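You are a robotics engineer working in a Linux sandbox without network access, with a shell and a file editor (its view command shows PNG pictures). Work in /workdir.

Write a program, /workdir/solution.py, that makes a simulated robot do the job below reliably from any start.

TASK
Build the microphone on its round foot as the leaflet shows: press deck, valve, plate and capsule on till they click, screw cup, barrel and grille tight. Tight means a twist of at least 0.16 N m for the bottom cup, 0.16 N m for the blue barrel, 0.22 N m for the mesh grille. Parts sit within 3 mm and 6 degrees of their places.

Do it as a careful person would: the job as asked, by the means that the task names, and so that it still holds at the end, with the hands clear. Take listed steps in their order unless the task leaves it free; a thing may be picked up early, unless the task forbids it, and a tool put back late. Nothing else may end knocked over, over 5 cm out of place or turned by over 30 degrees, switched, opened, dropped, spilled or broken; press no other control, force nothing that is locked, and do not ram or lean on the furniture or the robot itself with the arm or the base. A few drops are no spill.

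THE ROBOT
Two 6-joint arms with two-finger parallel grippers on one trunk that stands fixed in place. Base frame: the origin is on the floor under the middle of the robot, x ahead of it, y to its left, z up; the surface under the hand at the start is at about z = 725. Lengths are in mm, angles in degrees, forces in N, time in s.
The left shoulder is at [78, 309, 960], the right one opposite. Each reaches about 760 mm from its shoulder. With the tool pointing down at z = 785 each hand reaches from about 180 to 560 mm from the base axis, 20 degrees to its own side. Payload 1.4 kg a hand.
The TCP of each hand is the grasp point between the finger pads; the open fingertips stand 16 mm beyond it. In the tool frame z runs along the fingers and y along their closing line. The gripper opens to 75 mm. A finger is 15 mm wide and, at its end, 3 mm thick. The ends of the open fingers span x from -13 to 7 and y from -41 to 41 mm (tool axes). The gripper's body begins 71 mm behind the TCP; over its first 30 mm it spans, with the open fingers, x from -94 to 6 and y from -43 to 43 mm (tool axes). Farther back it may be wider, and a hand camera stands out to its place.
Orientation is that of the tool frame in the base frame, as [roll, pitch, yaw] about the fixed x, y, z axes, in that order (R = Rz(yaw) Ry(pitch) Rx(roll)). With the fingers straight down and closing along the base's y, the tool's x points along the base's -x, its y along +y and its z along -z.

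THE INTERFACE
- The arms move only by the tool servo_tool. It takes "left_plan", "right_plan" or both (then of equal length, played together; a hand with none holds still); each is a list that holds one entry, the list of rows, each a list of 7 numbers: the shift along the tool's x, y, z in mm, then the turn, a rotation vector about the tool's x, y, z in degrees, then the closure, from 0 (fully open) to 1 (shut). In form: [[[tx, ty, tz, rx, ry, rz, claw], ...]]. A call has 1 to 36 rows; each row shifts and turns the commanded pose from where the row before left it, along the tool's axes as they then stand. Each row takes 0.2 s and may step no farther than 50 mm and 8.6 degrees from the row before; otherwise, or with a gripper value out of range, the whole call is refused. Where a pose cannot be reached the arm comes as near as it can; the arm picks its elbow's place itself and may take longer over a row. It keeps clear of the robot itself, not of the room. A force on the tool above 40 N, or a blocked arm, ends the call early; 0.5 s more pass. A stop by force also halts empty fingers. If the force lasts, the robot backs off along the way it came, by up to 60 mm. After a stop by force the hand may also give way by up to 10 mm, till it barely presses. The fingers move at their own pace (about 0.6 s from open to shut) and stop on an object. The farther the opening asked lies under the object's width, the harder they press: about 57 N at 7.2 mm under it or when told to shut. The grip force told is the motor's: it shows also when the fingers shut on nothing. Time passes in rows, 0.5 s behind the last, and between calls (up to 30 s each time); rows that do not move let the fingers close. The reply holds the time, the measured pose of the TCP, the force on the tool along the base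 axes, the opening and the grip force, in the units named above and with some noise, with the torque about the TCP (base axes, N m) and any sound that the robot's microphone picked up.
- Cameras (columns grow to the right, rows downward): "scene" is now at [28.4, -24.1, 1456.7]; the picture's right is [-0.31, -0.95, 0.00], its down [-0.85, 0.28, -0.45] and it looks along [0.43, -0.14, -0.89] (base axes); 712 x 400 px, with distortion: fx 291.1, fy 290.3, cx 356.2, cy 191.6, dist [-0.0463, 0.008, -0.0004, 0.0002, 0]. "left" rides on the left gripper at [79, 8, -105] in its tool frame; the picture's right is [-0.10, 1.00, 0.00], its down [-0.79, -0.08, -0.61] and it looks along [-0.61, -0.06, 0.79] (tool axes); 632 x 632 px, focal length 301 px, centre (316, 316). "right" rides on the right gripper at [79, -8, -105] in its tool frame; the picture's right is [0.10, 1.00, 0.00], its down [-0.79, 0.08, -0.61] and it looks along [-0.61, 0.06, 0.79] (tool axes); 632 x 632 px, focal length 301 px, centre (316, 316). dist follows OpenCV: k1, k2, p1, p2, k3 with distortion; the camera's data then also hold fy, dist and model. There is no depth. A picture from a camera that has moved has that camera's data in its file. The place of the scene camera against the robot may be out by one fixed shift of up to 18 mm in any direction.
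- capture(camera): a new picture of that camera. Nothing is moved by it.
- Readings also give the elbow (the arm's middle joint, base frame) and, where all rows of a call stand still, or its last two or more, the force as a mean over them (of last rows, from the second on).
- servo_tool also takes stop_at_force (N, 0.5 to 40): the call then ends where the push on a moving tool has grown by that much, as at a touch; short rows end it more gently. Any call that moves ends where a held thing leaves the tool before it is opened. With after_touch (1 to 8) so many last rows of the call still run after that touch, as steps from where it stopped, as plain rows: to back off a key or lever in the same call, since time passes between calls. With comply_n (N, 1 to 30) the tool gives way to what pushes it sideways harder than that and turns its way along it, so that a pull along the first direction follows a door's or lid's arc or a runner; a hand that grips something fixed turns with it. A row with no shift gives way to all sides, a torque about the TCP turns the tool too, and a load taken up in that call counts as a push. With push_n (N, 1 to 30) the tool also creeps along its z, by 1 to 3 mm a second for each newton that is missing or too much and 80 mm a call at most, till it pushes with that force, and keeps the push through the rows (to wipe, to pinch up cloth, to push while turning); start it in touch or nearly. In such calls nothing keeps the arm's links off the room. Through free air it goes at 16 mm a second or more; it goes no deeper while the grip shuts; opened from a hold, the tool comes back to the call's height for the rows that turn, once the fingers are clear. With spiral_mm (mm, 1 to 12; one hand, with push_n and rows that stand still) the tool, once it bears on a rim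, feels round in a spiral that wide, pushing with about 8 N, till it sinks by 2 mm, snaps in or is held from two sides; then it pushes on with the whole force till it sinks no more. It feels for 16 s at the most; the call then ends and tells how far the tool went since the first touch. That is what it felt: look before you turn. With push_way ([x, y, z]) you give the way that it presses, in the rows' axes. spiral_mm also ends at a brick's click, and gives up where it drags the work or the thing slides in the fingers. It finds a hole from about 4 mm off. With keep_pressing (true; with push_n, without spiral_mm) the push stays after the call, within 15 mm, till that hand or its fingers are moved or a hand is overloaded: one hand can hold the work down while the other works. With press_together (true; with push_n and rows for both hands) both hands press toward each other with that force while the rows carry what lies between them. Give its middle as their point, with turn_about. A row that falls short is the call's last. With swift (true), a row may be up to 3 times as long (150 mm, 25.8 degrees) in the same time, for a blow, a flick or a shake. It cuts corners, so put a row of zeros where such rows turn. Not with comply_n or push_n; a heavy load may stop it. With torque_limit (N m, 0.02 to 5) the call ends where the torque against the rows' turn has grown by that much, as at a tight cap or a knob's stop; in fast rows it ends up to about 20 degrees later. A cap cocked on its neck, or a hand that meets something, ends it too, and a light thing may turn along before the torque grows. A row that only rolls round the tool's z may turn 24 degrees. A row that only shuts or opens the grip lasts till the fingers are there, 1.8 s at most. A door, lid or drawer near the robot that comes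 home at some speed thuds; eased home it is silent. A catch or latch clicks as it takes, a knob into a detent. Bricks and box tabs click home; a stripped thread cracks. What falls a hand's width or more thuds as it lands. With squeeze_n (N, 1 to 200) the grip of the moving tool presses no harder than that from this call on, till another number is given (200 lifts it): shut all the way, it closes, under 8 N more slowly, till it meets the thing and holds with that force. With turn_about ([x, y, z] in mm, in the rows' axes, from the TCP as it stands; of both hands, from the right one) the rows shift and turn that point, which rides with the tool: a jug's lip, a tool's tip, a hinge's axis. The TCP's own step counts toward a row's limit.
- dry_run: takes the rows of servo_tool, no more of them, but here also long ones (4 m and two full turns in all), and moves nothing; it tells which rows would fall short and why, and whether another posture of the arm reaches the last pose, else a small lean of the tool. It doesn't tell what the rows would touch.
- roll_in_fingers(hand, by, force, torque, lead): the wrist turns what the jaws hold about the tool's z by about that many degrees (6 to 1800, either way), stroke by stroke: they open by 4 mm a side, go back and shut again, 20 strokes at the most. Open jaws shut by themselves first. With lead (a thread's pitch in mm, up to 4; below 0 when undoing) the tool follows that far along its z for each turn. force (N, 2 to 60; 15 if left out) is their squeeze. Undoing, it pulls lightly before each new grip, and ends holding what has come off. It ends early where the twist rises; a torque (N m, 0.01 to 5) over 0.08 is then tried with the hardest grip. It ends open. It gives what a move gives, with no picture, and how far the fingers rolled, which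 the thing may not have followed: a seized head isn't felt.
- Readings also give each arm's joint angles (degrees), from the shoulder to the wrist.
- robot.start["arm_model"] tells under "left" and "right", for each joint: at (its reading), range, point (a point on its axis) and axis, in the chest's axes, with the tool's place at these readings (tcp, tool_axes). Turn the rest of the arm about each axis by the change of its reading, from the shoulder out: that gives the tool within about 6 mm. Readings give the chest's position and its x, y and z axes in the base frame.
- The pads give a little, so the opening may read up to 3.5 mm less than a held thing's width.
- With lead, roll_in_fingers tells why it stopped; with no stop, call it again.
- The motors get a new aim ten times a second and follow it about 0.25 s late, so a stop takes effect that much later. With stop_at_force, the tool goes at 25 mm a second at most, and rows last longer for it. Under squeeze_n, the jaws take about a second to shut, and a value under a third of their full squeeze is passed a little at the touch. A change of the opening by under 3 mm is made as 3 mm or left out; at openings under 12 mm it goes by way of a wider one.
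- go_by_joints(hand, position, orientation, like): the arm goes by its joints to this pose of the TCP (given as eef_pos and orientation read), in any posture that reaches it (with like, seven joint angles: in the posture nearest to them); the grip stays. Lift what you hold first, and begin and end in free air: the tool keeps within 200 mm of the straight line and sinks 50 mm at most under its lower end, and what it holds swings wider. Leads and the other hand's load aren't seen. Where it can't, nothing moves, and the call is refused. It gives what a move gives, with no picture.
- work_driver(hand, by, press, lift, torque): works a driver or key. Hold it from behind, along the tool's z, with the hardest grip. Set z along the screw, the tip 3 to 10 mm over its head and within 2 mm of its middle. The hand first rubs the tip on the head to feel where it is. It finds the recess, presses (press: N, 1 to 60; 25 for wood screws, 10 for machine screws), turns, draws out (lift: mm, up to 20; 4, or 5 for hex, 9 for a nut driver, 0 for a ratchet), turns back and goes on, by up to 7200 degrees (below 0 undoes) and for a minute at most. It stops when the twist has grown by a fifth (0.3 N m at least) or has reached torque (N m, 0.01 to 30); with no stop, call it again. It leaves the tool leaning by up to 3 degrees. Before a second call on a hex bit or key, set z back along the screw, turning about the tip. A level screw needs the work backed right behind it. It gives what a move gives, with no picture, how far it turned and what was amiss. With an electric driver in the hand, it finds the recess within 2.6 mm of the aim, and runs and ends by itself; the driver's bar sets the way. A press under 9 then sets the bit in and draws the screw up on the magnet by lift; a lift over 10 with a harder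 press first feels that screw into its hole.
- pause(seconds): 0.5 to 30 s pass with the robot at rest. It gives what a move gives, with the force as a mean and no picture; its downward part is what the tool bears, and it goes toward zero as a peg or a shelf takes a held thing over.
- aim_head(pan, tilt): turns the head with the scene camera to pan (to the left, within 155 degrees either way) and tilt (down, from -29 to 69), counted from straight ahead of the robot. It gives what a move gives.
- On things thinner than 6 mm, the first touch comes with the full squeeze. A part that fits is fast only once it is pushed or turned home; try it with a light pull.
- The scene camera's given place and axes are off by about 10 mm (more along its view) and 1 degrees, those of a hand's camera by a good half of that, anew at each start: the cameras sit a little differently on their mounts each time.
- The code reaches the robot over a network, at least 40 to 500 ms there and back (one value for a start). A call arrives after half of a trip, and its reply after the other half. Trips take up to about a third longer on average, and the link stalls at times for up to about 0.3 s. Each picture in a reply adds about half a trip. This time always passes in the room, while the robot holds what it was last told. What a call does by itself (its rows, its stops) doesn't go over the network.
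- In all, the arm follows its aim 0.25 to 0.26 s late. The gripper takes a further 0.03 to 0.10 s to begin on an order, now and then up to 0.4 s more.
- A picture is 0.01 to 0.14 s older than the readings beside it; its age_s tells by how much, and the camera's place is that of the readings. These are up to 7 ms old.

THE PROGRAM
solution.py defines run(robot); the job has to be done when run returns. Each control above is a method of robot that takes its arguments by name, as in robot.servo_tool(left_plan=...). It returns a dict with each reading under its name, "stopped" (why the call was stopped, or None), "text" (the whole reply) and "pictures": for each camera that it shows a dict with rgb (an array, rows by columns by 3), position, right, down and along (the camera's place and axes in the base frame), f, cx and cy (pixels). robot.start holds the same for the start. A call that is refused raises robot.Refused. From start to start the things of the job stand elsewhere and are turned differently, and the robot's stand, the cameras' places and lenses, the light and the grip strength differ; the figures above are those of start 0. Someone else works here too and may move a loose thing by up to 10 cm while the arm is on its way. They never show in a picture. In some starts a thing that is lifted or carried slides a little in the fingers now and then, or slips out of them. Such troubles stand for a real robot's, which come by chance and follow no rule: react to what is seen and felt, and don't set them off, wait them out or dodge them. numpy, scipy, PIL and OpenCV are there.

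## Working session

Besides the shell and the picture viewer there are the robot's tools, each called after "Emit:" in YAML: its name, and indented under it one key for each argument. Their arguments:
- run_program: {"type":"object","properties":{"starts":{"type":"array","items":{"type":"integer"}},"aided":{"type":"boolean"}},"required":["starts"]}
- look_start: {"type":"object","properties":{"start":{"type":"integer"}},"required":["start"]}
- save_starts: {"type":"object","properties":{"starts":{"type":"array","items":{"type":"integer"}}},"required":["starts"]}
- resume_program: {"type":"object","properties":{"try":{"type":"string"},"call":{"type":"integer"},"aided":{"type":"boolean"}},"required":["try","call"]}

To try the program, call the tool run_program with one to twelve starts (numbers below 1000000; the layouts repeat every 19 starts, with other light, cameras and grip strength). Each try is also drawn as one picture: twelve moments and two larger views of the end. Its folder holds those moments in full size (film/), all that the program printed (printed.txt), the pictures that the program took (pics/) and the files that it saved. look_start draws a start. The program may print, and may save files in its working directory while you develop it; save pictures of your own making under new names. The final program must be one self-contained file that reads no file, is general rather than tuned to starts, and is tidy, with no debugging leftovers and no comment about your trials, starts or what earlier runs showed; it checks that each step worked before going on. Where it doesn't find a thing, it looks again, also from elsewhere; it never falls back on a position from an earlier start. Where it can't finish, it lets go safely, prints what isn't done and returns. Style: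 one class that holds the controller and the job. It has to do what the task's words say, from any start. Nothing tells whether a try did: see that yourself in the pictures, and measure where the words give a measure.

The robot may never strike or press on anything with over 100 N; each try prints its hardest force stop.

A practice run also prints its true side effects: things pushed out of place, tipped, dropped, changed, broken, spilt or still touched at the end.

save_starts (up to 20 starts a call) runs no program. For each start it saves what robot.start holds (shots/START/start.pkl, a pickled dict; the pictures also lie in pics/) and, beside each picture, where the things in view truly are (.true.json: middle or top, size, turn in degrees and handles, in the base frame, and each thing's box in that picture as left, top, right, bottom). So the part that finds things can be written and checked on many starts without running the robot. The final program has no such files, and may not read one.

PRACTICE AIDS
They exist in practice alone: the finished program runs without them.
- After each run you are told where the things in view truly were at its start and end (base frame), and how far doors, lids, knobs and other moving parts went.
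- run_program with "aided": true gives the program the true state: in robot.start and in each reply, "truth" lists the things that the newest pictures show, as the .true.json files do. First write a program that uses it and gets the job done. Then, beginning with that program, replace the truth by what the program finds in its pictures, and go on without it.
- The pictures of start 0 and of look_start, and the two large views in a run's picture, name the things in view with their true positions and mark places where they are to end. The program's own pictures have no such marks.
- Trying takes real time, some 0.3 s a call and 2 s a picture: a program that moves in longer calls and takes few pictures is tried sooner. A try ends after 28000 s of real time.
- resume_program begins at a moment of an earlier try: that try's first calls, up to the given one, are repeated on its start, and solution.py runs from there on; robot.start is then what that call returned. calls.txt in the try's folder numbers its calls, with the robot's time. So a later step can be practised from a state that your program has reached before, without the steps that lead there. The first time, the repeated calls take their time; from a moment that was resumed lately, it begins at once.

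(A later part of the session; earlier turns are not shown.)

```bash
cd /workdir; cat src/n_move.py src/o_plan.py; cat dev/lib.py; cat /tmp/p1.py
```

```text
    # ------------------------------------------------------------ keeping clear

    def balls(self, hand, q, width):
        """The middles and radii of balls that cover the arm; the fingers' come first."""
        frames = [self.base(hand) @ T for T in link_frames(hand, q + self.bent(hand, q))]
        finger = FINGER_BALLS + [0, width / 2, 0, 0]
        local = np.vstack([finger, finger * [1, -1, 1, 1], HAND_BALLS])
        middles = [apply(frames[-1], local[:, :3])] + [apply(frames[k], np.array([p])) for k, p, _ in ARM_BALLS]
        return np.concatenate(middles, -2), np.r_[local[:, 3], [radius for _, _, radius in ARM_BALLS]]

    def room_at(self, points, skip=(), limit=80):
        """The distance of points from the table, its surroundings and all things that aren't held."""
        room = np.minimum(points[..., 2] - TABLE_Z, shape_distance(SURROUNDINGS, points, limit))
        low, high = points.reshape(-1, 3).min(0), points.reshape(-1, 3).max(0)
        for name, thing in self.things.items():
            middle = apply(thing.pose, thing.middle)
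            near = length(middle - middle.clip(low, high)) < limit + thing.radius
            if near and not (name in skip or thing.holder or thing.lost):
                distance = shape_distance(thing.shape, apply(inv(thing.pose), points), limit)
                room = np.minimum(room, distance - 1.5 * (name != "board"))
        return room

    def clearance(self, hand, q, width, skip=(), carried=None):
        """How far the arm, and points that ride on the tool, are from all obstacles at each posture."""
        room, reachable = np.full(q.shape[:-1], -50.0), joint_room(q) > 3
        if reachable.any():
            middles, radii = self.balls(hand, q[reachable], width)
            if carried is not None:
                middles = np.concatenate([middles, apply(self.tool(hand, q[reachable]), carried)], -2)
                radii = np.r_[radii, np.zeros(len(carried))]
            room[reachable] = np.minimum((self.room_at(middles, skip) - radii).min(-1), 30)
        return room

    def apart(self, hand, q, other_q):
        """How near the arm comes to the other arm, at each of its postures."""
        own, own_radii = self.balls(hand, q, 75)
        other, other_radii = self.balls(OTHER[hand], other_q, 75)
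        distances = length(own[..., None, :] - other.reshape(-1, 3)) - own_radii[:, None]
        return (distances - np.resize(other_radii, distances.shape[-1])).min((-1, -2))

    def route(self, hand, goal, width):
        """A short path of postures to the goal that keeps clear of everything but the other arm."""
        arm = self.arms[hand]
        carried = apply(self.things[arm.held].pose, self.things[arm.held].skin) if arm.held else None
        random = np.random.default_rng(0)
        lift = np.array([0, -1, 0.2, 0.5, 0, 0])
        choices = [np.array([arm.q, goal])]
        for k in range(400):
            shares = [[0.5], [0, 1], [0.2, 0.8]][k % 3]
            vias = [arm.q + share * (goal - arm.q) + lift * random.uniform(0, 35)
                    + random.normal(0, [1, 1, 1.2, 1.5, 0.5, 1]) * random.uniform(0, 18) for share in shares]
            choices.append(np.array([arm.q, *np.clip(vias, LIMITS[0] + 6, LIMITS[1] - 6), goal]))
        choices.sort(key=lambda corners: length(np.diff(corners, axis=0) * [1, 1, 1, 0.7, 0.5, 0.3]).sum())
        best, best_margin = None, -np.inf
        for corners in choices:
            path = fill(corners, 3)
            room = self.clearance(hand, path, width, carried=carried)
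            gone = np.cumsum(np.r_[0, length(np.diff(self.tool(hand, path)[:, :3, 3], axis=0))])
            wanted = np.minimum(np.minimum(room[0] + gone / 6, room[-1] + (gone[-1] - gone) / 6) - 2, 22)
            if (room - wanted).min() > best_margin:
                best, best_margin = path, (room - wanted).min()
            if best_margin >= 0:
                break
        if best_margin < -8:
            raise RuntimeError(f"the {hand} hand finds no clear way")
        return best

    # ------------------------------------------------------------ moving

    def send(self, hand, aims, still=0, **options):
        """Leads the commanded pose through joint aims; False if the robot stopped or fell short."""
        arm, rows = self.arms[hand], []
        poses = forward(hand, np.vstack([arm.aim, *aims]))
        for start, end in zip(poses, poses[1:]):
            step = gap(start, end) / [1, 1, 1, RAD, RAD, RAD]
            n = int(max(length(step[:3]) / 49.5, length(step[3:]) / 8.5)) + 1
            rows += [[*(step.reshape(2, 3) @ T[:3, :3] / n).ravel().tolist(), arm.closure]
                     for T in blend(start, end, np.arange(n) / n)]
        rows += [[0, 0, 0, 0, 0, 0, arm.closure]] * still
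        arm.aim = aims[-1] if len(aims) else arm.aim
        for k in range(0, len(rows), 36):
            self.read(self.robot.servo_tool(**{hand + "_plan": [rows[k:k + 36]]}, **options))
            if self.reply["stopped"] or "out of reach" in self.reply["text"]:
                arm.aim, arm.way, arm.in_step = arm.q, np.zeros(6), False
                arm.bias = -self.load_lead(hand, arm.q)
                return False
        return True

    def get_in_step(self, hand):
        """Rows only change the commanded pose, so after a stop it is set outright, in free air."""
        arm = self.arms[hand]
        arm.aim = arm.q + self.load_lead(hand, arm.q)
        T = forward(hand, arm.aim)
        angles = Rotation.from_matrix(T[:3, :3]).as_euler("xyz", degrees=True)
        try:
            self.read(self.robot.go_by_joints(hand=hand, position=T[:3, 3].tolist(), orientation=angles.tolist(),
                                              like=self.reply[hand + "_joint angles"]))
        except self.robot.Refused:
            return
        arm.way, arm.bias, arm.in_step = np.zeros(6), np.zeros(6), True

    def load_lead(self, hand, q):
        """How far the aim has to lead the soft joints to bear the load."""
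        return joint_torques(hand, q, (0, 0, 0), UP * self.arms[hand].load) / STIFFNESS

    def follow(self, hand, path, still=0, **options):
        """Moves along postures, leading each joint by the play that its friction leaves it."""
        arm, aims = self.arms[hand], []
        last = arm.q
        for q in path:
            moves = np.abs(q - last) > 0.05
            arm.way, last = np.where(moves, np.sign(q - last), arm.way), np.where(moves, q, last)
            aims.append(q + arm.bias + DEAD_BAND * arm.way + self.load_lead(hand, q))
        return self.send(hand, aims, still, **options)

    def travel(self, hand, goal, opening=None):
        """Goes to a posture through free air, with the other arm out of the way."""
        arm, other = self.arms[hand], OTHER[hand]
        if not arm.in_step:
            self.get_in_step(hand)
        path = self.route(hand, goal, max(arm.width, opening or 0))
        if self.apart(hand, path[::2], self.arms[other].q).min() < ARMS_APART:
            self.follow(other, paced(other, self.route(other, REST[other], self.arms[other].width), 45))
        if opening is not None:
            arm.closure = 1 - opening / 75
        return self.follow(hand, paced(hand, path, 45), still=1)

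    def line(self, hand, T, step=20, still=0, **options):
        """Moves the tool straight to a pose, in rows of about a step."""
        start = self.tool(hand)
        n = int(max(length(gap(start, T)[:3]) / 5, length(gap(start, T)[3:]) / RAD / 2)) + 2
        path = self.joints_for(hand, blend(start, T, np.linspace(0, 1, n)))
        path = path[np.minimum.accumulate(joint_room(path)) > 1]
        return len(path) > 1 and self.follow(hand, paced(hand, path, step), still, **options)

    def creep(self, hand, T):
        """One short step of closed-loop control toward a pose."""
        arm = self.arms[hand]
        miss = np.nan_to_num(self.joints_for(hand, T) - arm.q).clip(-4, 4)
        miss *= np.abs(miss) > [0.03, 0.03, 0.04, 0.06, 0.08, 0.2]
        way = np.where(miss != 0, np.sign(miss), arm.way)
        slack, arm.way = 0.85 * DEAD_BAND * (way - arm.way), way
        if self.send(hand, [arm.aim + slack + share * miss for share in (0.5, 0.9)]):
            arm.bias = arm.aim - arm.q - DEAD_BAND * way - self.load_lead(hand, arm.q)

    def settle(self, hand, T, within=0.6, point=(0, 0, 0), tries=6):
        """Brings a point of the tool to where it would be at the pose; gives how far off it stays."""
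        for k in range(tries + 1):
            miss = length(apply(self.tool(hand) - T, np.array(point, float)))
            if k == tries or (miss < within and length(gap(self.tool(hand), T)[3:]) < 0.7 * RAD):
                return miss
            self.creep(hand, T)

    def descend(self, hand, T, within=0.6, point=(0, 0, 0), first=10):
        """Comes down onto a pose in stages, so that the joints' errors are taken out on the way."""
        self.line(hand, rise(first) @ T)
        for height in (0.5 * first, 0.15 * first):
            self.creep(hand, rise(height) @ T)
        return self.settle(hand, T, within, point)

    def grip(self, hand, opening, squeeze=200):
        self.arms[hand].closure = float(np.clip(1 - opening / 75, 0, 1))
        self.send(hand, [], still=1, squeeze_n=squeeze)
        return self.arms[hand].width

    # ------------------------------------------------------------ choosing grasps and places

    def strain(self, hand, tools, width, heights, skip=()):
        """How awkward it is to come down to each tool pose; infinite where it can't be done."""
        result = np.full(len(tools), np.inf)
        q = self.joints_for(hand, rise(np.array(heights, float))[:, None] @ tools)
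        k = np.flatnonzero(joint_room(q).min(0) > 3)
        if len(k):
            q = q[:, k]
            room = self.clearance(hand, q, width, skip)
            tight = 2 * (3 - room[0]).clip(0) + (12 - room[-1]).clip(0)
            result[k] = np.where(room.min(0) > 0.9, tight, np.inf) + (
                length(tools[k, :2, 3] - SHOULDERS[hand][:2]) / 25 + (15 - joint_room(q).min(0)).clip(0)
                + np.abs(q[0, :, 4]) / 12 + np.abs(q[0, :, 5]) / 25)
        return result

    def picks(self, name, pose):
        """The ways in which a hand can pinch a part at a pose, best first."""
        part, found = PARTS[name], []
        first = heading(pose[2, :3]) if name in ROUND or name == "deck" else 0
        spins = {"card": [90, 270], "capsule": [90, 270]}.get(name, first + np.arange(0, 360, 15))
        kinds = np.array([(rank, *grip, slant, angle) for rank, grip in enumerate(part.grips)
                          for slant in np.arange(-135, 136, 7.5) for angle in spins])
        rank, height, depth, slant, angle = kinds.T
        grasps = spin(angle) @ rise(height) @ frame(turn("y", -slant) @ DOWN) @ rise(-depth)
        tools = pose @ grasps
        steep, slope = lean(-tools[:, :3, 2]), np.abs(lean(tools[:, :3, 1]) - 90)
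        for hand in HANDS:
            k = np.flatnonzero((steep < 62) & (slope < 25))
            for cramped, spare in enumerate((22, 14, 9)):
                opening = min(75, part.width + spare)
                cost = self.strain(hand, tools[k], opening, (0, 10, 25, 55))
                cost += 4 * rank[k] + steep[k] / 6 + slope[k] / 2 + 5 * cramped
                found += [Record(hand=hand, grasp=grasps[i], kind=(hand, rank[i], slant[i]), slant=slant[i],
                                 opening=opening, cost=c) for i, c in zip(k, cost) if c < np.inf]
                k = k[cost == np.inf]
        return sorted(found, key=lambda pick: pick.cost)

    def seats(self, name):
        """The poses that a part may take on the work."""
        at = self.things["foot"].pose @ rise(PARTS[name].seat)
        if name == "valve":
            at = at @ frame(p=(0, -8, 0))
        if name == "card":
            return at @ frame(p=(0, 8.3, 0)) @ spin(np.array([0, 180]))
        return at @ spin(np.arange(0, 360, 10))

    def seat_strain(self, name, hand, grasp):
        part = PARTS[name]
        return self.strain(hand, self.seats(name) @ grasp, part.width + 8, (0, part.entry, part.over + 15), (name,))

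    def free_spots(self, name):
        """Points on the bare table in front of the board where a part has room."""
        radius = self.things[name].radius
        spots = np.mgrid[230:480:20, -340:341:20, TABLE_Z:TABLE_Z + 1].reshape(3, -1).T
        front = apply(inv(self.things["board"].pose), spots)[:, 0] < -150 - PARTS[name].width / 2 - 12
        spots = spots[front & (length(spots[:, :2] - self.site[:2]) > WORK_ROOM + radius)]
        room = np.min([length((spots - apply(t.pose, t.middle))[:, :2]) - t.radius for n, t in self.things.items()
                       if n not in (name, "board") and not t.lost], 0) - radius
        return spots[room > 15], (45 - room[room > 15]).clip(0) / 3

    def plan(self, name, just_aside=False):
        """The best next move for a part: a pick, and where to put it down if it can't be fitted from there."""
        part = PARTS[name]
        picks = self.picks(name, self.pose(name))
        kinds = list({pick.kind: pick for pick in reversed(picks)}.values())
        kinds.sort(key=lambda pick: pick.cost)
        ready = [] if just_aside else [pick for pick in (kinds if name != "card" else picks)
                                       if abs(pick.slant) <= part.slant][:24]
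        for pick in ready:
            pick.total = pick.cost + self.seat_strain(name, pick.hand, pick.grasp).min() + abs(pick.slant) / 10
        if ready and min(pick.total for pick in ready) < np.inf:
            return min(ready, key=lambda pick: pick.total), None
        return self.staging(name, kinds)

    def staging(self, name, picks):
        """A pick, and a pose on the table from which the part is better taken again."""
        part, (spots, crowding) = PARTS[name], self.free_spots(name)
        top = rise(part.grips[0][0] + part.grips[0][1]) @ frame(DOWN)
        upright = (frame(p=spots)[:, None] @ spin(np.arange(0, 360, 20))).reshape(-1, 4, 4)
        after = np.min([self.strain(hand, upright @ top, part.width + 14, (5, 55), (name,)).reshape(len(spots), -1).min(1)
                        + self.seat_strain(name, hand, top).min() for hand in HANDS], 0) + crowding
        options = []
        if name != "valve" and name != "capsule":
            k = np.repeat(after <= np.sort(after)[:60].max(initial=0), 18)
            for pick in [pick for pick in picks if abs(pick.slant) <= 75][:14]:
                cost = self.strain(pick.hand, upright[k] @ pick.grasp, min(75, part.width + 14), (0, 25, 55), (name,))
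                cost += np.repeat(after, 18)[k] + pick.cost + abs(pick.slant) / 10
                options.append((cost.min(initial=np.inf), pick, upright[k][cost.argmin()] if len(cost) else None))
        if options and min(cost for cost, _, _ in options) < np.inf:
            return min(options, key=lambda option: option[0])[1:]
        return self.laying(name, picks, spots, crowding)

    def laying(self, name, picks, spots, crowding):
        """A pick, and a pose in which the part lies so that a hand can turn it upright."""
        thing, options = self.things[name], []
        axis = self.pose(name)[:3, 2]
        flat = swing(axis, unit(axis * [1, 1, 0] + [1e-6, 0, 0]) - UP * (0.14 * (name == "capsule")))
        lying = frame(flat @ self.pose(name)[:3, :3]) @ frame(p=-thing.middle)
        lying = rise(-apply(lying, thing.skin)[:, 2].min()) @ lying
        poses = (frame(p=spots)[:, None] @ spin(np.arange(0, 360, 30)) @ lying).reshape(-1, 4, 4)
        for pick in picks[:6]:
            cost = self.strain(pick.hand, poses @ pick.grasp, pick.opening, (0, 25, 55), (name,))
            cost += np.repeat(crowding, 12) + pick.cost
            for way in range(12):
                k = 12 * cost[way::12].argmin() + way
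                options += [(cost[k], pick, poses[k])] * int(cost[k] < np.inf)
        best, kept = None, thing.pose
        for cost, pick, pose in sorted(options, key=lambda option: option[0])[:24]:
            thing.pose = pose
            cost += min((p.cost for p in self.picks(name, pose) if abs(p.slant) <= 52.5), default=200)
            if best is None or cost < best[0]:
                best = cost, pick, pose
        thing.pose = kept
        if best is None:
            raise RuntimeError(f"no hand can take the {name}")
        return best[1:]

"""loads the sources into one namespace for offline work"""
import glob,pickle,sys,time
from PIL import Image
_src=''.join(open(_f).read() for _f in sorted(glob.glob('/workdir/src/[a-y]_*.py')))
import os; _p=f'/tmp/all{os.getpid()%7}.py'; open(_p,'w').write(_src); exec(compile(_src,_p,'exec'))
np.set_printoptions(precision=2, suppress=True, linewidth=200)
def sheet(ims,n,path='/tmp/a.png'):
    ims=list(ims)
    while len(ims)%n: ims.append(np.zeros_like(ims[0]))
    Image.fromarray(np.vstack([np.hstack(ims[i:i+n]) for i in range(0,len(ims),n)])).save(path)
def zoom(v,items,c,r,out=400,gamma=0.7,text='',blockers=()):
    z=out/(2*r); o=np.array(c)-r
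    M=np.array([[z,0,(.5-o[0])*z-.5],[0,z,(.5-o[1])*z-.5]])
    im=cv2.warpAffine((255*(v.rgb/255.)**gamma).astype(np.uint8),M,(out,out),flags=cv2.INTER_CUBIC)
    for k,(sh,T) in enumerate(items):
        P,D,W=visible_edges(v,sh,T,[b for j,b in enumerate(items) if j!=k]+list(blockers))
        for u in (project(v,apply(T,P))-o+.5)*z-.5:
            if 0<=u[0]<out-1 and 0<=u[1]<out-1: im[int(u[1]+.5):int(u[1]+.5)+1+(z>3),int(u[0]+.5):int(u[0]+.5)+1+(z>3)]=[(255,0,255),(0,255,0),(0,255,255)][k%3]
    im=np.ascontiguousarray(im[::-1,::-1])
    if text: cv2.putText(im,text,(3,14),0,.45,(0,0,0),3); cv2.putText(im,text,(3,14),0,.45,(255,255,0),1)
    return im
def view_of(pic): return make_view(pic['rgb'],pic['f'],np.array([pic['cx'],pic['cy']])-.5)
def read_pose(r,h): return frame(Rotation.from_euler('xyz',r[h+'_orientation'],degrees=True).as_matrix(),r[h+'_eef_pos'])
FULL={'foot':'round microphone foot','cup':'bottom cup','transformer':'copper transformer','deck':'valve deck','valve':'slim glass valve','barrel':'blue barrel','plate':'capsule plate','capsule':'gold capsule','ring':'red trim ring','grille':'mesh grille','windscreen':'yellow windscreen','card':'green circuit card','board':'microphone parts board'}
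HEIGHT=dict(foot=49,cup=28,transformer=22,deck=30,valve=42,barrel=108,plate=23,capsule=40,ring=9,grille=66,windscreen=54,card=60,board=24)
import json
def truth_of(s):
    d={}
    for c in ['scene','left','right']:
        for t in json.load(open(f'/workdir/shots/{s}/pics/000_{c}.true.json'))['things']: d.setdefault(t['name'],t)
    return {n:d[f] for n,f in FULL.items() if f in d}
def true_pose(n,t):
    R=turn('z',t['yaw']+(90 if n in('board','barrel') else 0))@turn('x',t['tilt'])
    return frame(R,t['centre'])@rise(-HEIGHT[n]/2)
exec(open('/workdir/dev/lib.py').read())
for s in map(int,sys.argv[1:]):
    class R: start=pickle.load(open(f'/workdir/shots/{s}/start.pkl','rb'))
    b=MicrophoneBuilder(R); T=truth_of(s)
    for n in ['board']+[n for n in T if n!='board']:
        X=true_pose(n,T[n])
        if n=='barrel' and T[n]['tilt']>60: X=frame(turn('z',T[n]['yaw'])@turn('y',90),T[n]['centre'])@rise(-54)
        b.set_thing(n,X,spread(1,1))
    b.site=np.array([290,-40,725.]); b.things['foot'].pose=frame(p=b.site)
    print('start',s)
    for n in list(PARTS)[1:]:
        if n not in T: continue
        out=[]; t=time.time()
        for k in range(4):
            try: p,to=b.plan(n)
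            except RuntimeError as e: out.append(str(e)); break
            X=b.pose(n)@p.grasp
            out.append(f'{p.hand[0]} g{p.kind[1]:.0f} sl{p.slant:.0f} st{lean(-X[:3,2]):.0f} o{p.opening-PARTS[n].width:.0f} c{p.cost:.0f}'+(f' fit {p.total:.0f}' if to is None else f' -> {"up" if to[2,2]>.9 else "LIE"} {to[0,3]:.0f},{to[1,3]:.0f}'))
            if to is None: break
            b.things[n].pose=to
        print(f'  {n:11s} {time.time()-t:.1f}s',' | '.join(out))
        if to is None: b.things[n].pose=b.seats(n)[0]
```

View /workdir/start0/pics/000_scene.png

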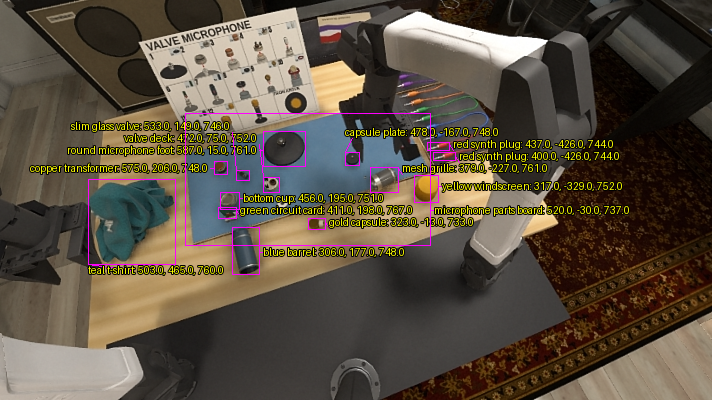

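```bash
cd /workdir; cat dev/exp1.py; cat /tmp/fake.py; cat /tmp/e1.py; ls runs/007_start0 runs/006_start0 runs/006_start0/pics | head -80; cat shots/0/pics/000_scene.true.json | head -c 3000
```

```text
import pickle
np.set_printoptions(precision=1, suppress=True, linewidth=200)
STD={'stopped','text','time','chest position','chest axes','head pan, tilt','truth','pictures','taken'}
class Rec:
    def __init__(s,r): s.r=r; s.start=r.start; s.Refused=r.Refused; s.log=[('start',{},r.start,'')]; s.tag=''; s.truth={t['name']:t for t in r.start.get('truth',[])}
    def __getattr__(s,n):
        def f(**k):
            o=getattr(s.r,n)(**k); s.log.append((n,k,o,s.tag))
            for t in o.get('truth',[]): s.truth[t['name']]=t
            ex={a:b for a,b in o.items() if a not in STD and not a.startswith(('left_','right_')) and 'joints allow' not in a}
            if ex or o['stopped']: print('   !',len(s.log)-1,n,o.get('time'),o['stopped'],ex)
            return o
        return f
    def save(s): pickle.dump(s.log,open('log.pkl','wb'))
CAL0={'left':np.r_[.1,-.1,1.1,2.2,.9,.2, 0,0,0,.3,.4,0, 12.8,-1.6,1.2,np.radians([-.1,-.7,-.1])],
      'right':np.r_[-.2,-.1,.2,-2.2,-1.7,2., 0,0,0,.3,.5,0, -9.7,-3.1,-.9,np.radians([-.2,-.9,-.2])]}
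class M:
    def __init__(s,robot):
        s.robot=robot; s.reply=robot.start; s.arms={h:arm_chain(robot.start,h) for h in HANDS}
        s.cal=CAL0; s.closure={h:0. for h in HANDS}
        s.aim={h:s.joints(h) for h in HANDS}; s.bias={h:np.zeros(6) for h in HANDS}; s.way={h:np.zeros(6) for h in HANDS}
    def joints(s,h):
        q=np.array(s.reply[h+'_joint angles'])[JOINTS]; T,J,_=forward(s.arms[h],q)
        read=frame(Rotation.from_euler('xyz',s.reply[h+'_orientation'],degrees=True).as_matrix(),s.reply[h+'_eef_pos'])
        w=np.array([10]*3+[1900]*3); J=J*w[:,None]
        return q+np.linalg.solve(J.T@J+np.eye(6)/.03**2,J.T@(gap(T,read)*w))
    def true(s,h,q):
        c=s.cal[h]; T,J,_=forward(s.arms[h],q); T,J,P=forward(s.arms[h],q+c[:6]+c[6:12]*gravity_arms(T,J)*1.1)
        o=np.array([60,300 if h=='left' else -300,960.])
        return frame(p=o)@nudge(c[12:18])@frame(p=-o)@T,J
    def tool(s,h): return s.true(h,s.joints(h))[0]
    def solve(s,h,T,q=None,margin=2):
        q=s.joints(h) if q is None else q; w=np.array([1,1,1,300,300,300.]); rng=s.arms[h]['range']
        for i in range(40):
            U,J=s.true(h,q); e=gap(U,T)*w
            if e@e<1e-3: return q
            J=J*w[:,None]; d=np.linalg.solve(J.T@J+.01*np.eye(6),J.T@e)
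            q=np.clip(q+d*min(1,20/np.abs(d).max()),rng[:,0]+margin,rng[:,1]-margin)
    def play(s,h,aims,still=0,**k):
        rows=[]; T0=forward(s.arms[h],s.aim[h])[0]
        for q in aims:
            T1=forward(s.arms[h],q)[0]; d=gap(T0,T1); n=int(max(np.linalg.norm(d[:3])/49.5,np.linalg.norm(d[3:])/RAD/8.5))+1
            for i in range(n):
                R=blend(T0,T1,i/n)[:3,:3]; rows.append([*(d[:3]@R/n).tolist(),*(d[3:]@R/n/RAD).tolist(),s.closure[h]])
            T0=T1; s.aim[h]=q
        rows+=[[0]*6+[s.closure[h]]]*still
        for i in range(0,len(rows),36): s.reply=s.robot.servo_tool(**{h+'_plan':[rows[i:i+36]]},**k)
        return s.reply
    def follow(s,h,path,still=0,**k):
        q0=last=s.joints(h); aims=[]; moved=np.zeros(6)
        for q in path:
            m=np.abs(q-last)>.04; s.way[h]=np.where(m,np.sign(q-last),s.way[h]); last=np.where(m,q,last)
            aims.append(q+s.bias[h]+DEAD_BAND*s.way[h])
        return s.play(h,aims,still,**k)
    def shares(s,n):
        t=np.arange(1,n+3)/(n+2); return np.interp(t,[0,.5/(n+2),1-2./(n+2),1-1./(n+2),1],[0,.25/(n+.01),1-.7/(n+.5),1-.2/(n+.5),1]) if n>1 else np.array([.7,1])
    def line(s,h,T,step=40,still=0,even=False,**k):
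        q=s.joints(h); T0=s.true(h,q)[0]; d=gap(T0,T); n=int(max(np.linalg.norm(d[:3])/step,np.linalg.norm(d[3:])/RAD/7))+1; path=[]
        for t in (np.arange(1,n+1)/n if even else s.shares(n)):
            q=s.solve(h,blend(T0,T,t),q); assert q is not None,('unreachable',T[:3,3]); path.append(q)
        return s.follow(h,path,still,**k)
    def swing(s,h,T,still=0):
        q0=s.joints(h); q1=s.solve(h,T,np.array([heading(T[:2,3]-[60,300 if h=='left' else -300]),20,90,60,90,0.])); assert q1 is not None,('unreachable',T[:3,3]); n=int(np.abs(q1-q0).max()/7)+1
        return s.follow(h,[q0+(q1-q0)*t for t in s.shares(n)],still)
    def settle(s,h,T,tol=.5,n=5,verbose=True):
        g=s.solve(h,T)
        for i in range(n):
            q=s.joints(h); e=gap(s.true(h,q)[0],T)
            if verbose: print('  settle',h,s.reply['time'],e[:3],e[3:]/RAD,'dq',np.array2string(g-q,precision=2),s.way[h])
            if np.linalg.norm(e[:3])<tol and np.linalg.norm(e[3:])<.4*RAD: return
            s.bias[h]=s.aim[h]-q-DEAD_BAND*s.way[h] if i else s.bias[h]+.6*(s.aim[h]-q-DEAD_BAND*s.way[h]-s.bias[h])
            s.follow(h,[g],1)
    def grip(s,h,width,**k):
        s.closure[h]=float(np.clip(1-width/75,0,1)); r=s.play(h,[],1,**k); print('  grip',width,r[h+'_gripper_width'],r[h+'_gripper_force'],r['time']); return r
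    def snap(s,cam,tag=''):
        s.robot.tag=tag; r=s.robot.capture(camera=cam); s.robot.tag=''; return r
    def pose(s,h,p,yaw=0,tilt=0):
        az=heading(np.array(p[:2])-[60,300 if h=='left' else -300]); return frame(turn('z',az+yaw)@turn('y',-tilt)@DOWN,p)
    def show(s,h,tag=''):
        r=s.reply; T=s.tool(h); print(tag,h,'t',r['time'],T[:3,3],'z',T[:3,2]/RAD,'F',r[h+'_force'],r[h+'_torque'],'w',r[h+'_gripper_width'],'aim-q',s.aim[h]-s.joints(h))
    def tr(s,n):
        t=[v for k,v in s.robot.truth.items() if n in k][0]; print('  truth',n,t['centre'],t['yaw'],t['tilt'],t['foot_top_z']); return np.array(t['centre'],float)
def run(robot):
    robot=Rec(robot)
    try: job(M(robot))
    finally: robot.save()
import pickle,sys,runpy,numpy as np
from scipy.spatial.transform import Rotation as Rot
sys.path.insert(0,'/workdir/dev')
from base1 import Kin,J6
import json
class Fake:
    """kinematic stand-in, only to catch typos and unreachable poses before a real try"""
    class Refused(Exception): pass
    def __init__(s,n=0):
        s.start=pickle.load(open(f'/workdir/shots/{n}/start.pkl','rb')); s.start['truth']=[t for c in ('scene','left','right') for t in json.load(open(f'/workdir/shots/{n}/pics/000_{c}.true.json'))['things']]
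        s.st={k:v for k,v in s.start.items() if k not in('arm_model','truth')}; s.K={h:Kin(s.start['arm_model'][h],np.array(s.start['chest position'])) for h in ('left','right')}
        s.q={h:s.K[h].at.copy() for h in s.K}
    def servo_tool(s,**k):
        for h in s.K:
            if h+'_plan' in k:
                rows=k[h+'_plan'][0]; assert 1<=len(rows)<=36
                for r in rows:
                    assert np.linalg.norm(r[:3])<=50 and (np.linalg.norm(r[3:6])<=8.6 or (abs(r[5])<=24 and not any(r[:5]))),r
                    p,R,_=s.K[h].fk(s.q[h]); q=s.K[h].ik(p+R@r[:3],R@Rot.from_rotvec(np.radians(r[3:6])).as_matrix(),s.q[h],0)
                    if q is None: print('FAKE: short'); break
                    s.q[h]=q
                p,R,_=s.K[h].fk(s.q[h]); s.st[h+'_eef_pos']=list(p); s.st[h+'_orientation']=list(Rot.from_matrix(R).as_euler('xyz',degrees=True)); s.st[h+'_joint angles']=list(np.insert(s.q[h],2,0))
        s.st['time']=round(s.st['time']+.2*len(rows)+.6,1); return dict(s.st)
    def __getattr__(s,n): return lambda **k: dict(s.st)
import os; os.chdir('/tmp')
runpy.run_path('/workdir/solution.py')['run'](Fake(int(sys.argv[1]) if len(sys.argv)>1 else 0))
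exec(open('/workdir/dev/lib.py').read())
L=pickle.load(open('/workdir/runs/006_start0/log.pkl','rb'))
res,poses,pp,PROF,KX=pickle.load(open('/tmp/s6.pkl','rb'))
class R: start=pickle.load(open('/workdir/shots/0/start.pkl','rb'))
b=MicrophoneBuilder(R)
def V(l): b.read(l['read']); return b.view_of(l['cam'],l['pic'])
t=time.time(); views=[V(L[i]) for i in (0,1,6,14,23,28,33,38,43)]; print(time.time()-t)
print(b.find_board(views),b.things['board'].pose[:3],time.time()-t)
def cal():
    for h in HANDS: e=b.arms[h].errors; print(h,e[0,:3],e[0,3:]/RAD,e[1],e[2],e[3,:3],e[3,3:]/RAD)
cal()
off=b.things['board'].pose[:3,3]-[520,-30,725]
for n,T in poses.items():
    if n!='board':
        T=frame(p=off)@T
        b.set_thing(n,T,level_spread(T,UP*HEIGHT[n]/2,[6,6,.3 if T[2,2]>.9 else 2],[.3,.3,5] if T[2,2]>.9 else 3))
for i,l in enumerate(L):
    t=time.time(); v=V(l); out=[]
    names=sorted([n for n in b.things if n!='board'],key=lambda n:length(b.pose(n)[:3,3]-b.camera(v)[:3,3]))
    C0=b.camera(v); tgt=[n for n in FULL if FULL[n]==l['name']]
    X0=inv(C0)@b.pose(tgt[0]) if tgt else None
    for n in names:
        if length(b.pose(n)[:3,3]-b.camera(v)[:3,3])>400: continue
        r=b.observe(v,n)
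        if r is not None: out.append(f"{n[:5]} {v.last.score:.2f}/{v.last.surprise:.0f}{'' if r else '!'}")
    d=gap(X0,inv(b.camera(v))@b.pose(tgt[0]))[:3] if tgt else 0
    print(i,l['cam'][0],f'{time.time()-t:.1f}s fl{v.floor:.0f}',d,' '.join(out))
cal()
for n in poses: print(n,b.pose(n)[:3,3]-poses[n][:3,3], end='; ')
runs/006_start0:
calls.txt
film
film.png
log.pkl
pics
printed.txt
solution.py

runs/006_start0/pics:
000_left.json
000_left.png
000_right.json
000_right.png
000_scene.json
000_scene.png
006_left.json
006_left.png
011_left.json
011_left.png
016_left.json
016_left.png
021_left.json
021_left.png
026_left.json
026_left.png
031_left.json
031_left.png
036_left.json
036_left.png
041_left.json
041_left.png
046_left.json
046_left.png
051_left.json
051_left.png
056_left.json
056_left.png
061_left.json
061_left.png
066_left.json
066_left.png
071_left.json
071_left.png
076_left.json
076_left.png
081_left.json
081_left.png
086_left.json
086_left.png
091_left.json
091_left.png
096_left.json
096_left.png
101_left.json
101_left.png
105_left.json
105_left.png
110_left.json
110_left.png
115_left.json
115_left.png
120_left.json
120_left.png
124_left.json
124_left.png
129_left.json
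129_left.png
133_left.json
133_left.png
138_left.json
138_left.png
144_right.json
144_right.png
149_right.json
149_right.png
153_right.json
153_right.png
158_right.json
158_right.png
{"time_s": 0.0, "things": [{"name": "round microphone foot", "centre": [587.0, 15.0, 761.0], "size": [124.0, 124.0, 49.0], "yaw": 109.0, "tilt": 0, "foot_top_z": [737.0, 786.0], "box": [263, 131, 305, 166]}, {"name": "copper transformer", "centre": [575.0, 206.0, 748.0], "size": [28.0, 28.0, 22.0], "yaw": -156.0, "tilt": 0, "foot_top_z": [737.0, 759.0], "box": [214, 161, 227, 174]}, {"name": "green circuit card", "centre": [411.0, 198.0, 767.0], "size": [24.0, 8.0, 60.0], "yaw": -90.0, "tilt": 2, "foot_top_z": [737.0, 797.0], "box": [218, 207, 236, 218]}, {"name": "red trim ring", "centre": [491.0, -331.0, 741.0], "size": [50.0, 50.0, 9.0], "yaw": -9.0, "tilt": 0, "foot_top_z": [737.0, 746.0]}, {"name": "yellow windscreen", "centre": [317.0, -329.0, 752.0], "size": [60.0, 60.0, 54.0], "yaw": 78.0, "tilt": 0, "foot_top_z": [725.0, 779.0], "box": [414, 175, 438, 202]}, {"name": "bottom cup", "centre": [456.0, 195.0, 751.0], "size": [47.0, 47.0, 28.0], "yaw": -91.0, "tilt": 0, "foot_top_z": [737.0, 765.0], "box": [220, 192, 239, 209]}, {"name": "valve deck", "centre": [472.0, 75.0, 752.0], "size": [39.0, 39.0, 30.0], "yaw": -8.0, "tilt": 0, "foot_top_z": [737.0, 766.0], "box": [263, 177, 279, 192]}, {"name": "slim glass valve", "centre": [533.0, 149.0, 746.0], "size": [18.0, 18.0, 42.0], "yaw": 127.0, "tilt": 90, "foot_top_z": [735.0, 756.0], "box": [236, 170, 249, 180]}, {"name": "blue barrel", "centre": [306.0, 177.0, 748.0], "size": [47.0, 47.0, 108.0], "yaw": 4.0, "tilt": 90, "foot_top_z": [725.0, 772.0], "box": [232, 227, 259, 274]}, {"name": "capsule plate", "centre": [478.0, -167.0, 748.0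], "size": [39.0, 39.0, 23.0], "yaw": -105.0, "tilt": 0, "foot_top_z": [737.0, 760.0], "box": [345, 152, 359, 165]}, {"name": "gold capsule", "centre": [323.0, -13.0, 733.0], "size": [30.0, 18.0, 40.0], "yaw": 161.0, "tilt": 98, "foot_top_z": [721.0, 745.0], "box": [308, 218, 325, 229]}, {"name": "mesh grille", "centre": [379.0, -227.0, 761.0], "size": [47.0, 47.0, 66.0], "yaw": 10.0, "tilt": 90, "foot_top_z": [731.0, 790.0], "box": [370, 167, 398, 192]}, {"name": "teal t-shirt", "centre": [503.0, 465.0, 760.0], "corners": [[514.0, 352.0, 735.0], [611.0, 406.0, 729.0], [526.0, 555.0, 737.0], [394.0, 534.0, 728.0]], "top_z": 854.0, "own_corners": [[423.0, 471.0, 727.0], [502.0, 491.0, 726.0], [521.0, 367.0, 726.0], [443.0, 538.0, 728.0]], "lies_open": 0.18, "neck": [596.0, 413.0, 727.0], "box": [88, 179, 175, 264]}, {"name": "microphone parts board", "centre": [520.0, -30.0, 737.0], "size": [680.0, 300.0, 24.0], "yaw": -90.0, "tilt": 0, "foot_top_z": [725.0, 749.0], "box": [185, 113, 430, 245]}, {"name": "red synth plug", "centre": [400.0, -426.0, 744.0], "size": [14.0, 14.0, 70.0], "yaw": 0.0, "tilt": 90, "foot_top_z": [737.0, 751.0], "box": [433, 152, 455, 160]}, {"name": "red synth plug", "centre": [437.0, -426.0, 744.0], "size": [14.0, 14.0, 70.0], "yaw": 0.0, "tilt": 90, "foot_top_z": [737.0, 751.0], "box": [427, 142, 449, 150]}]}
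```

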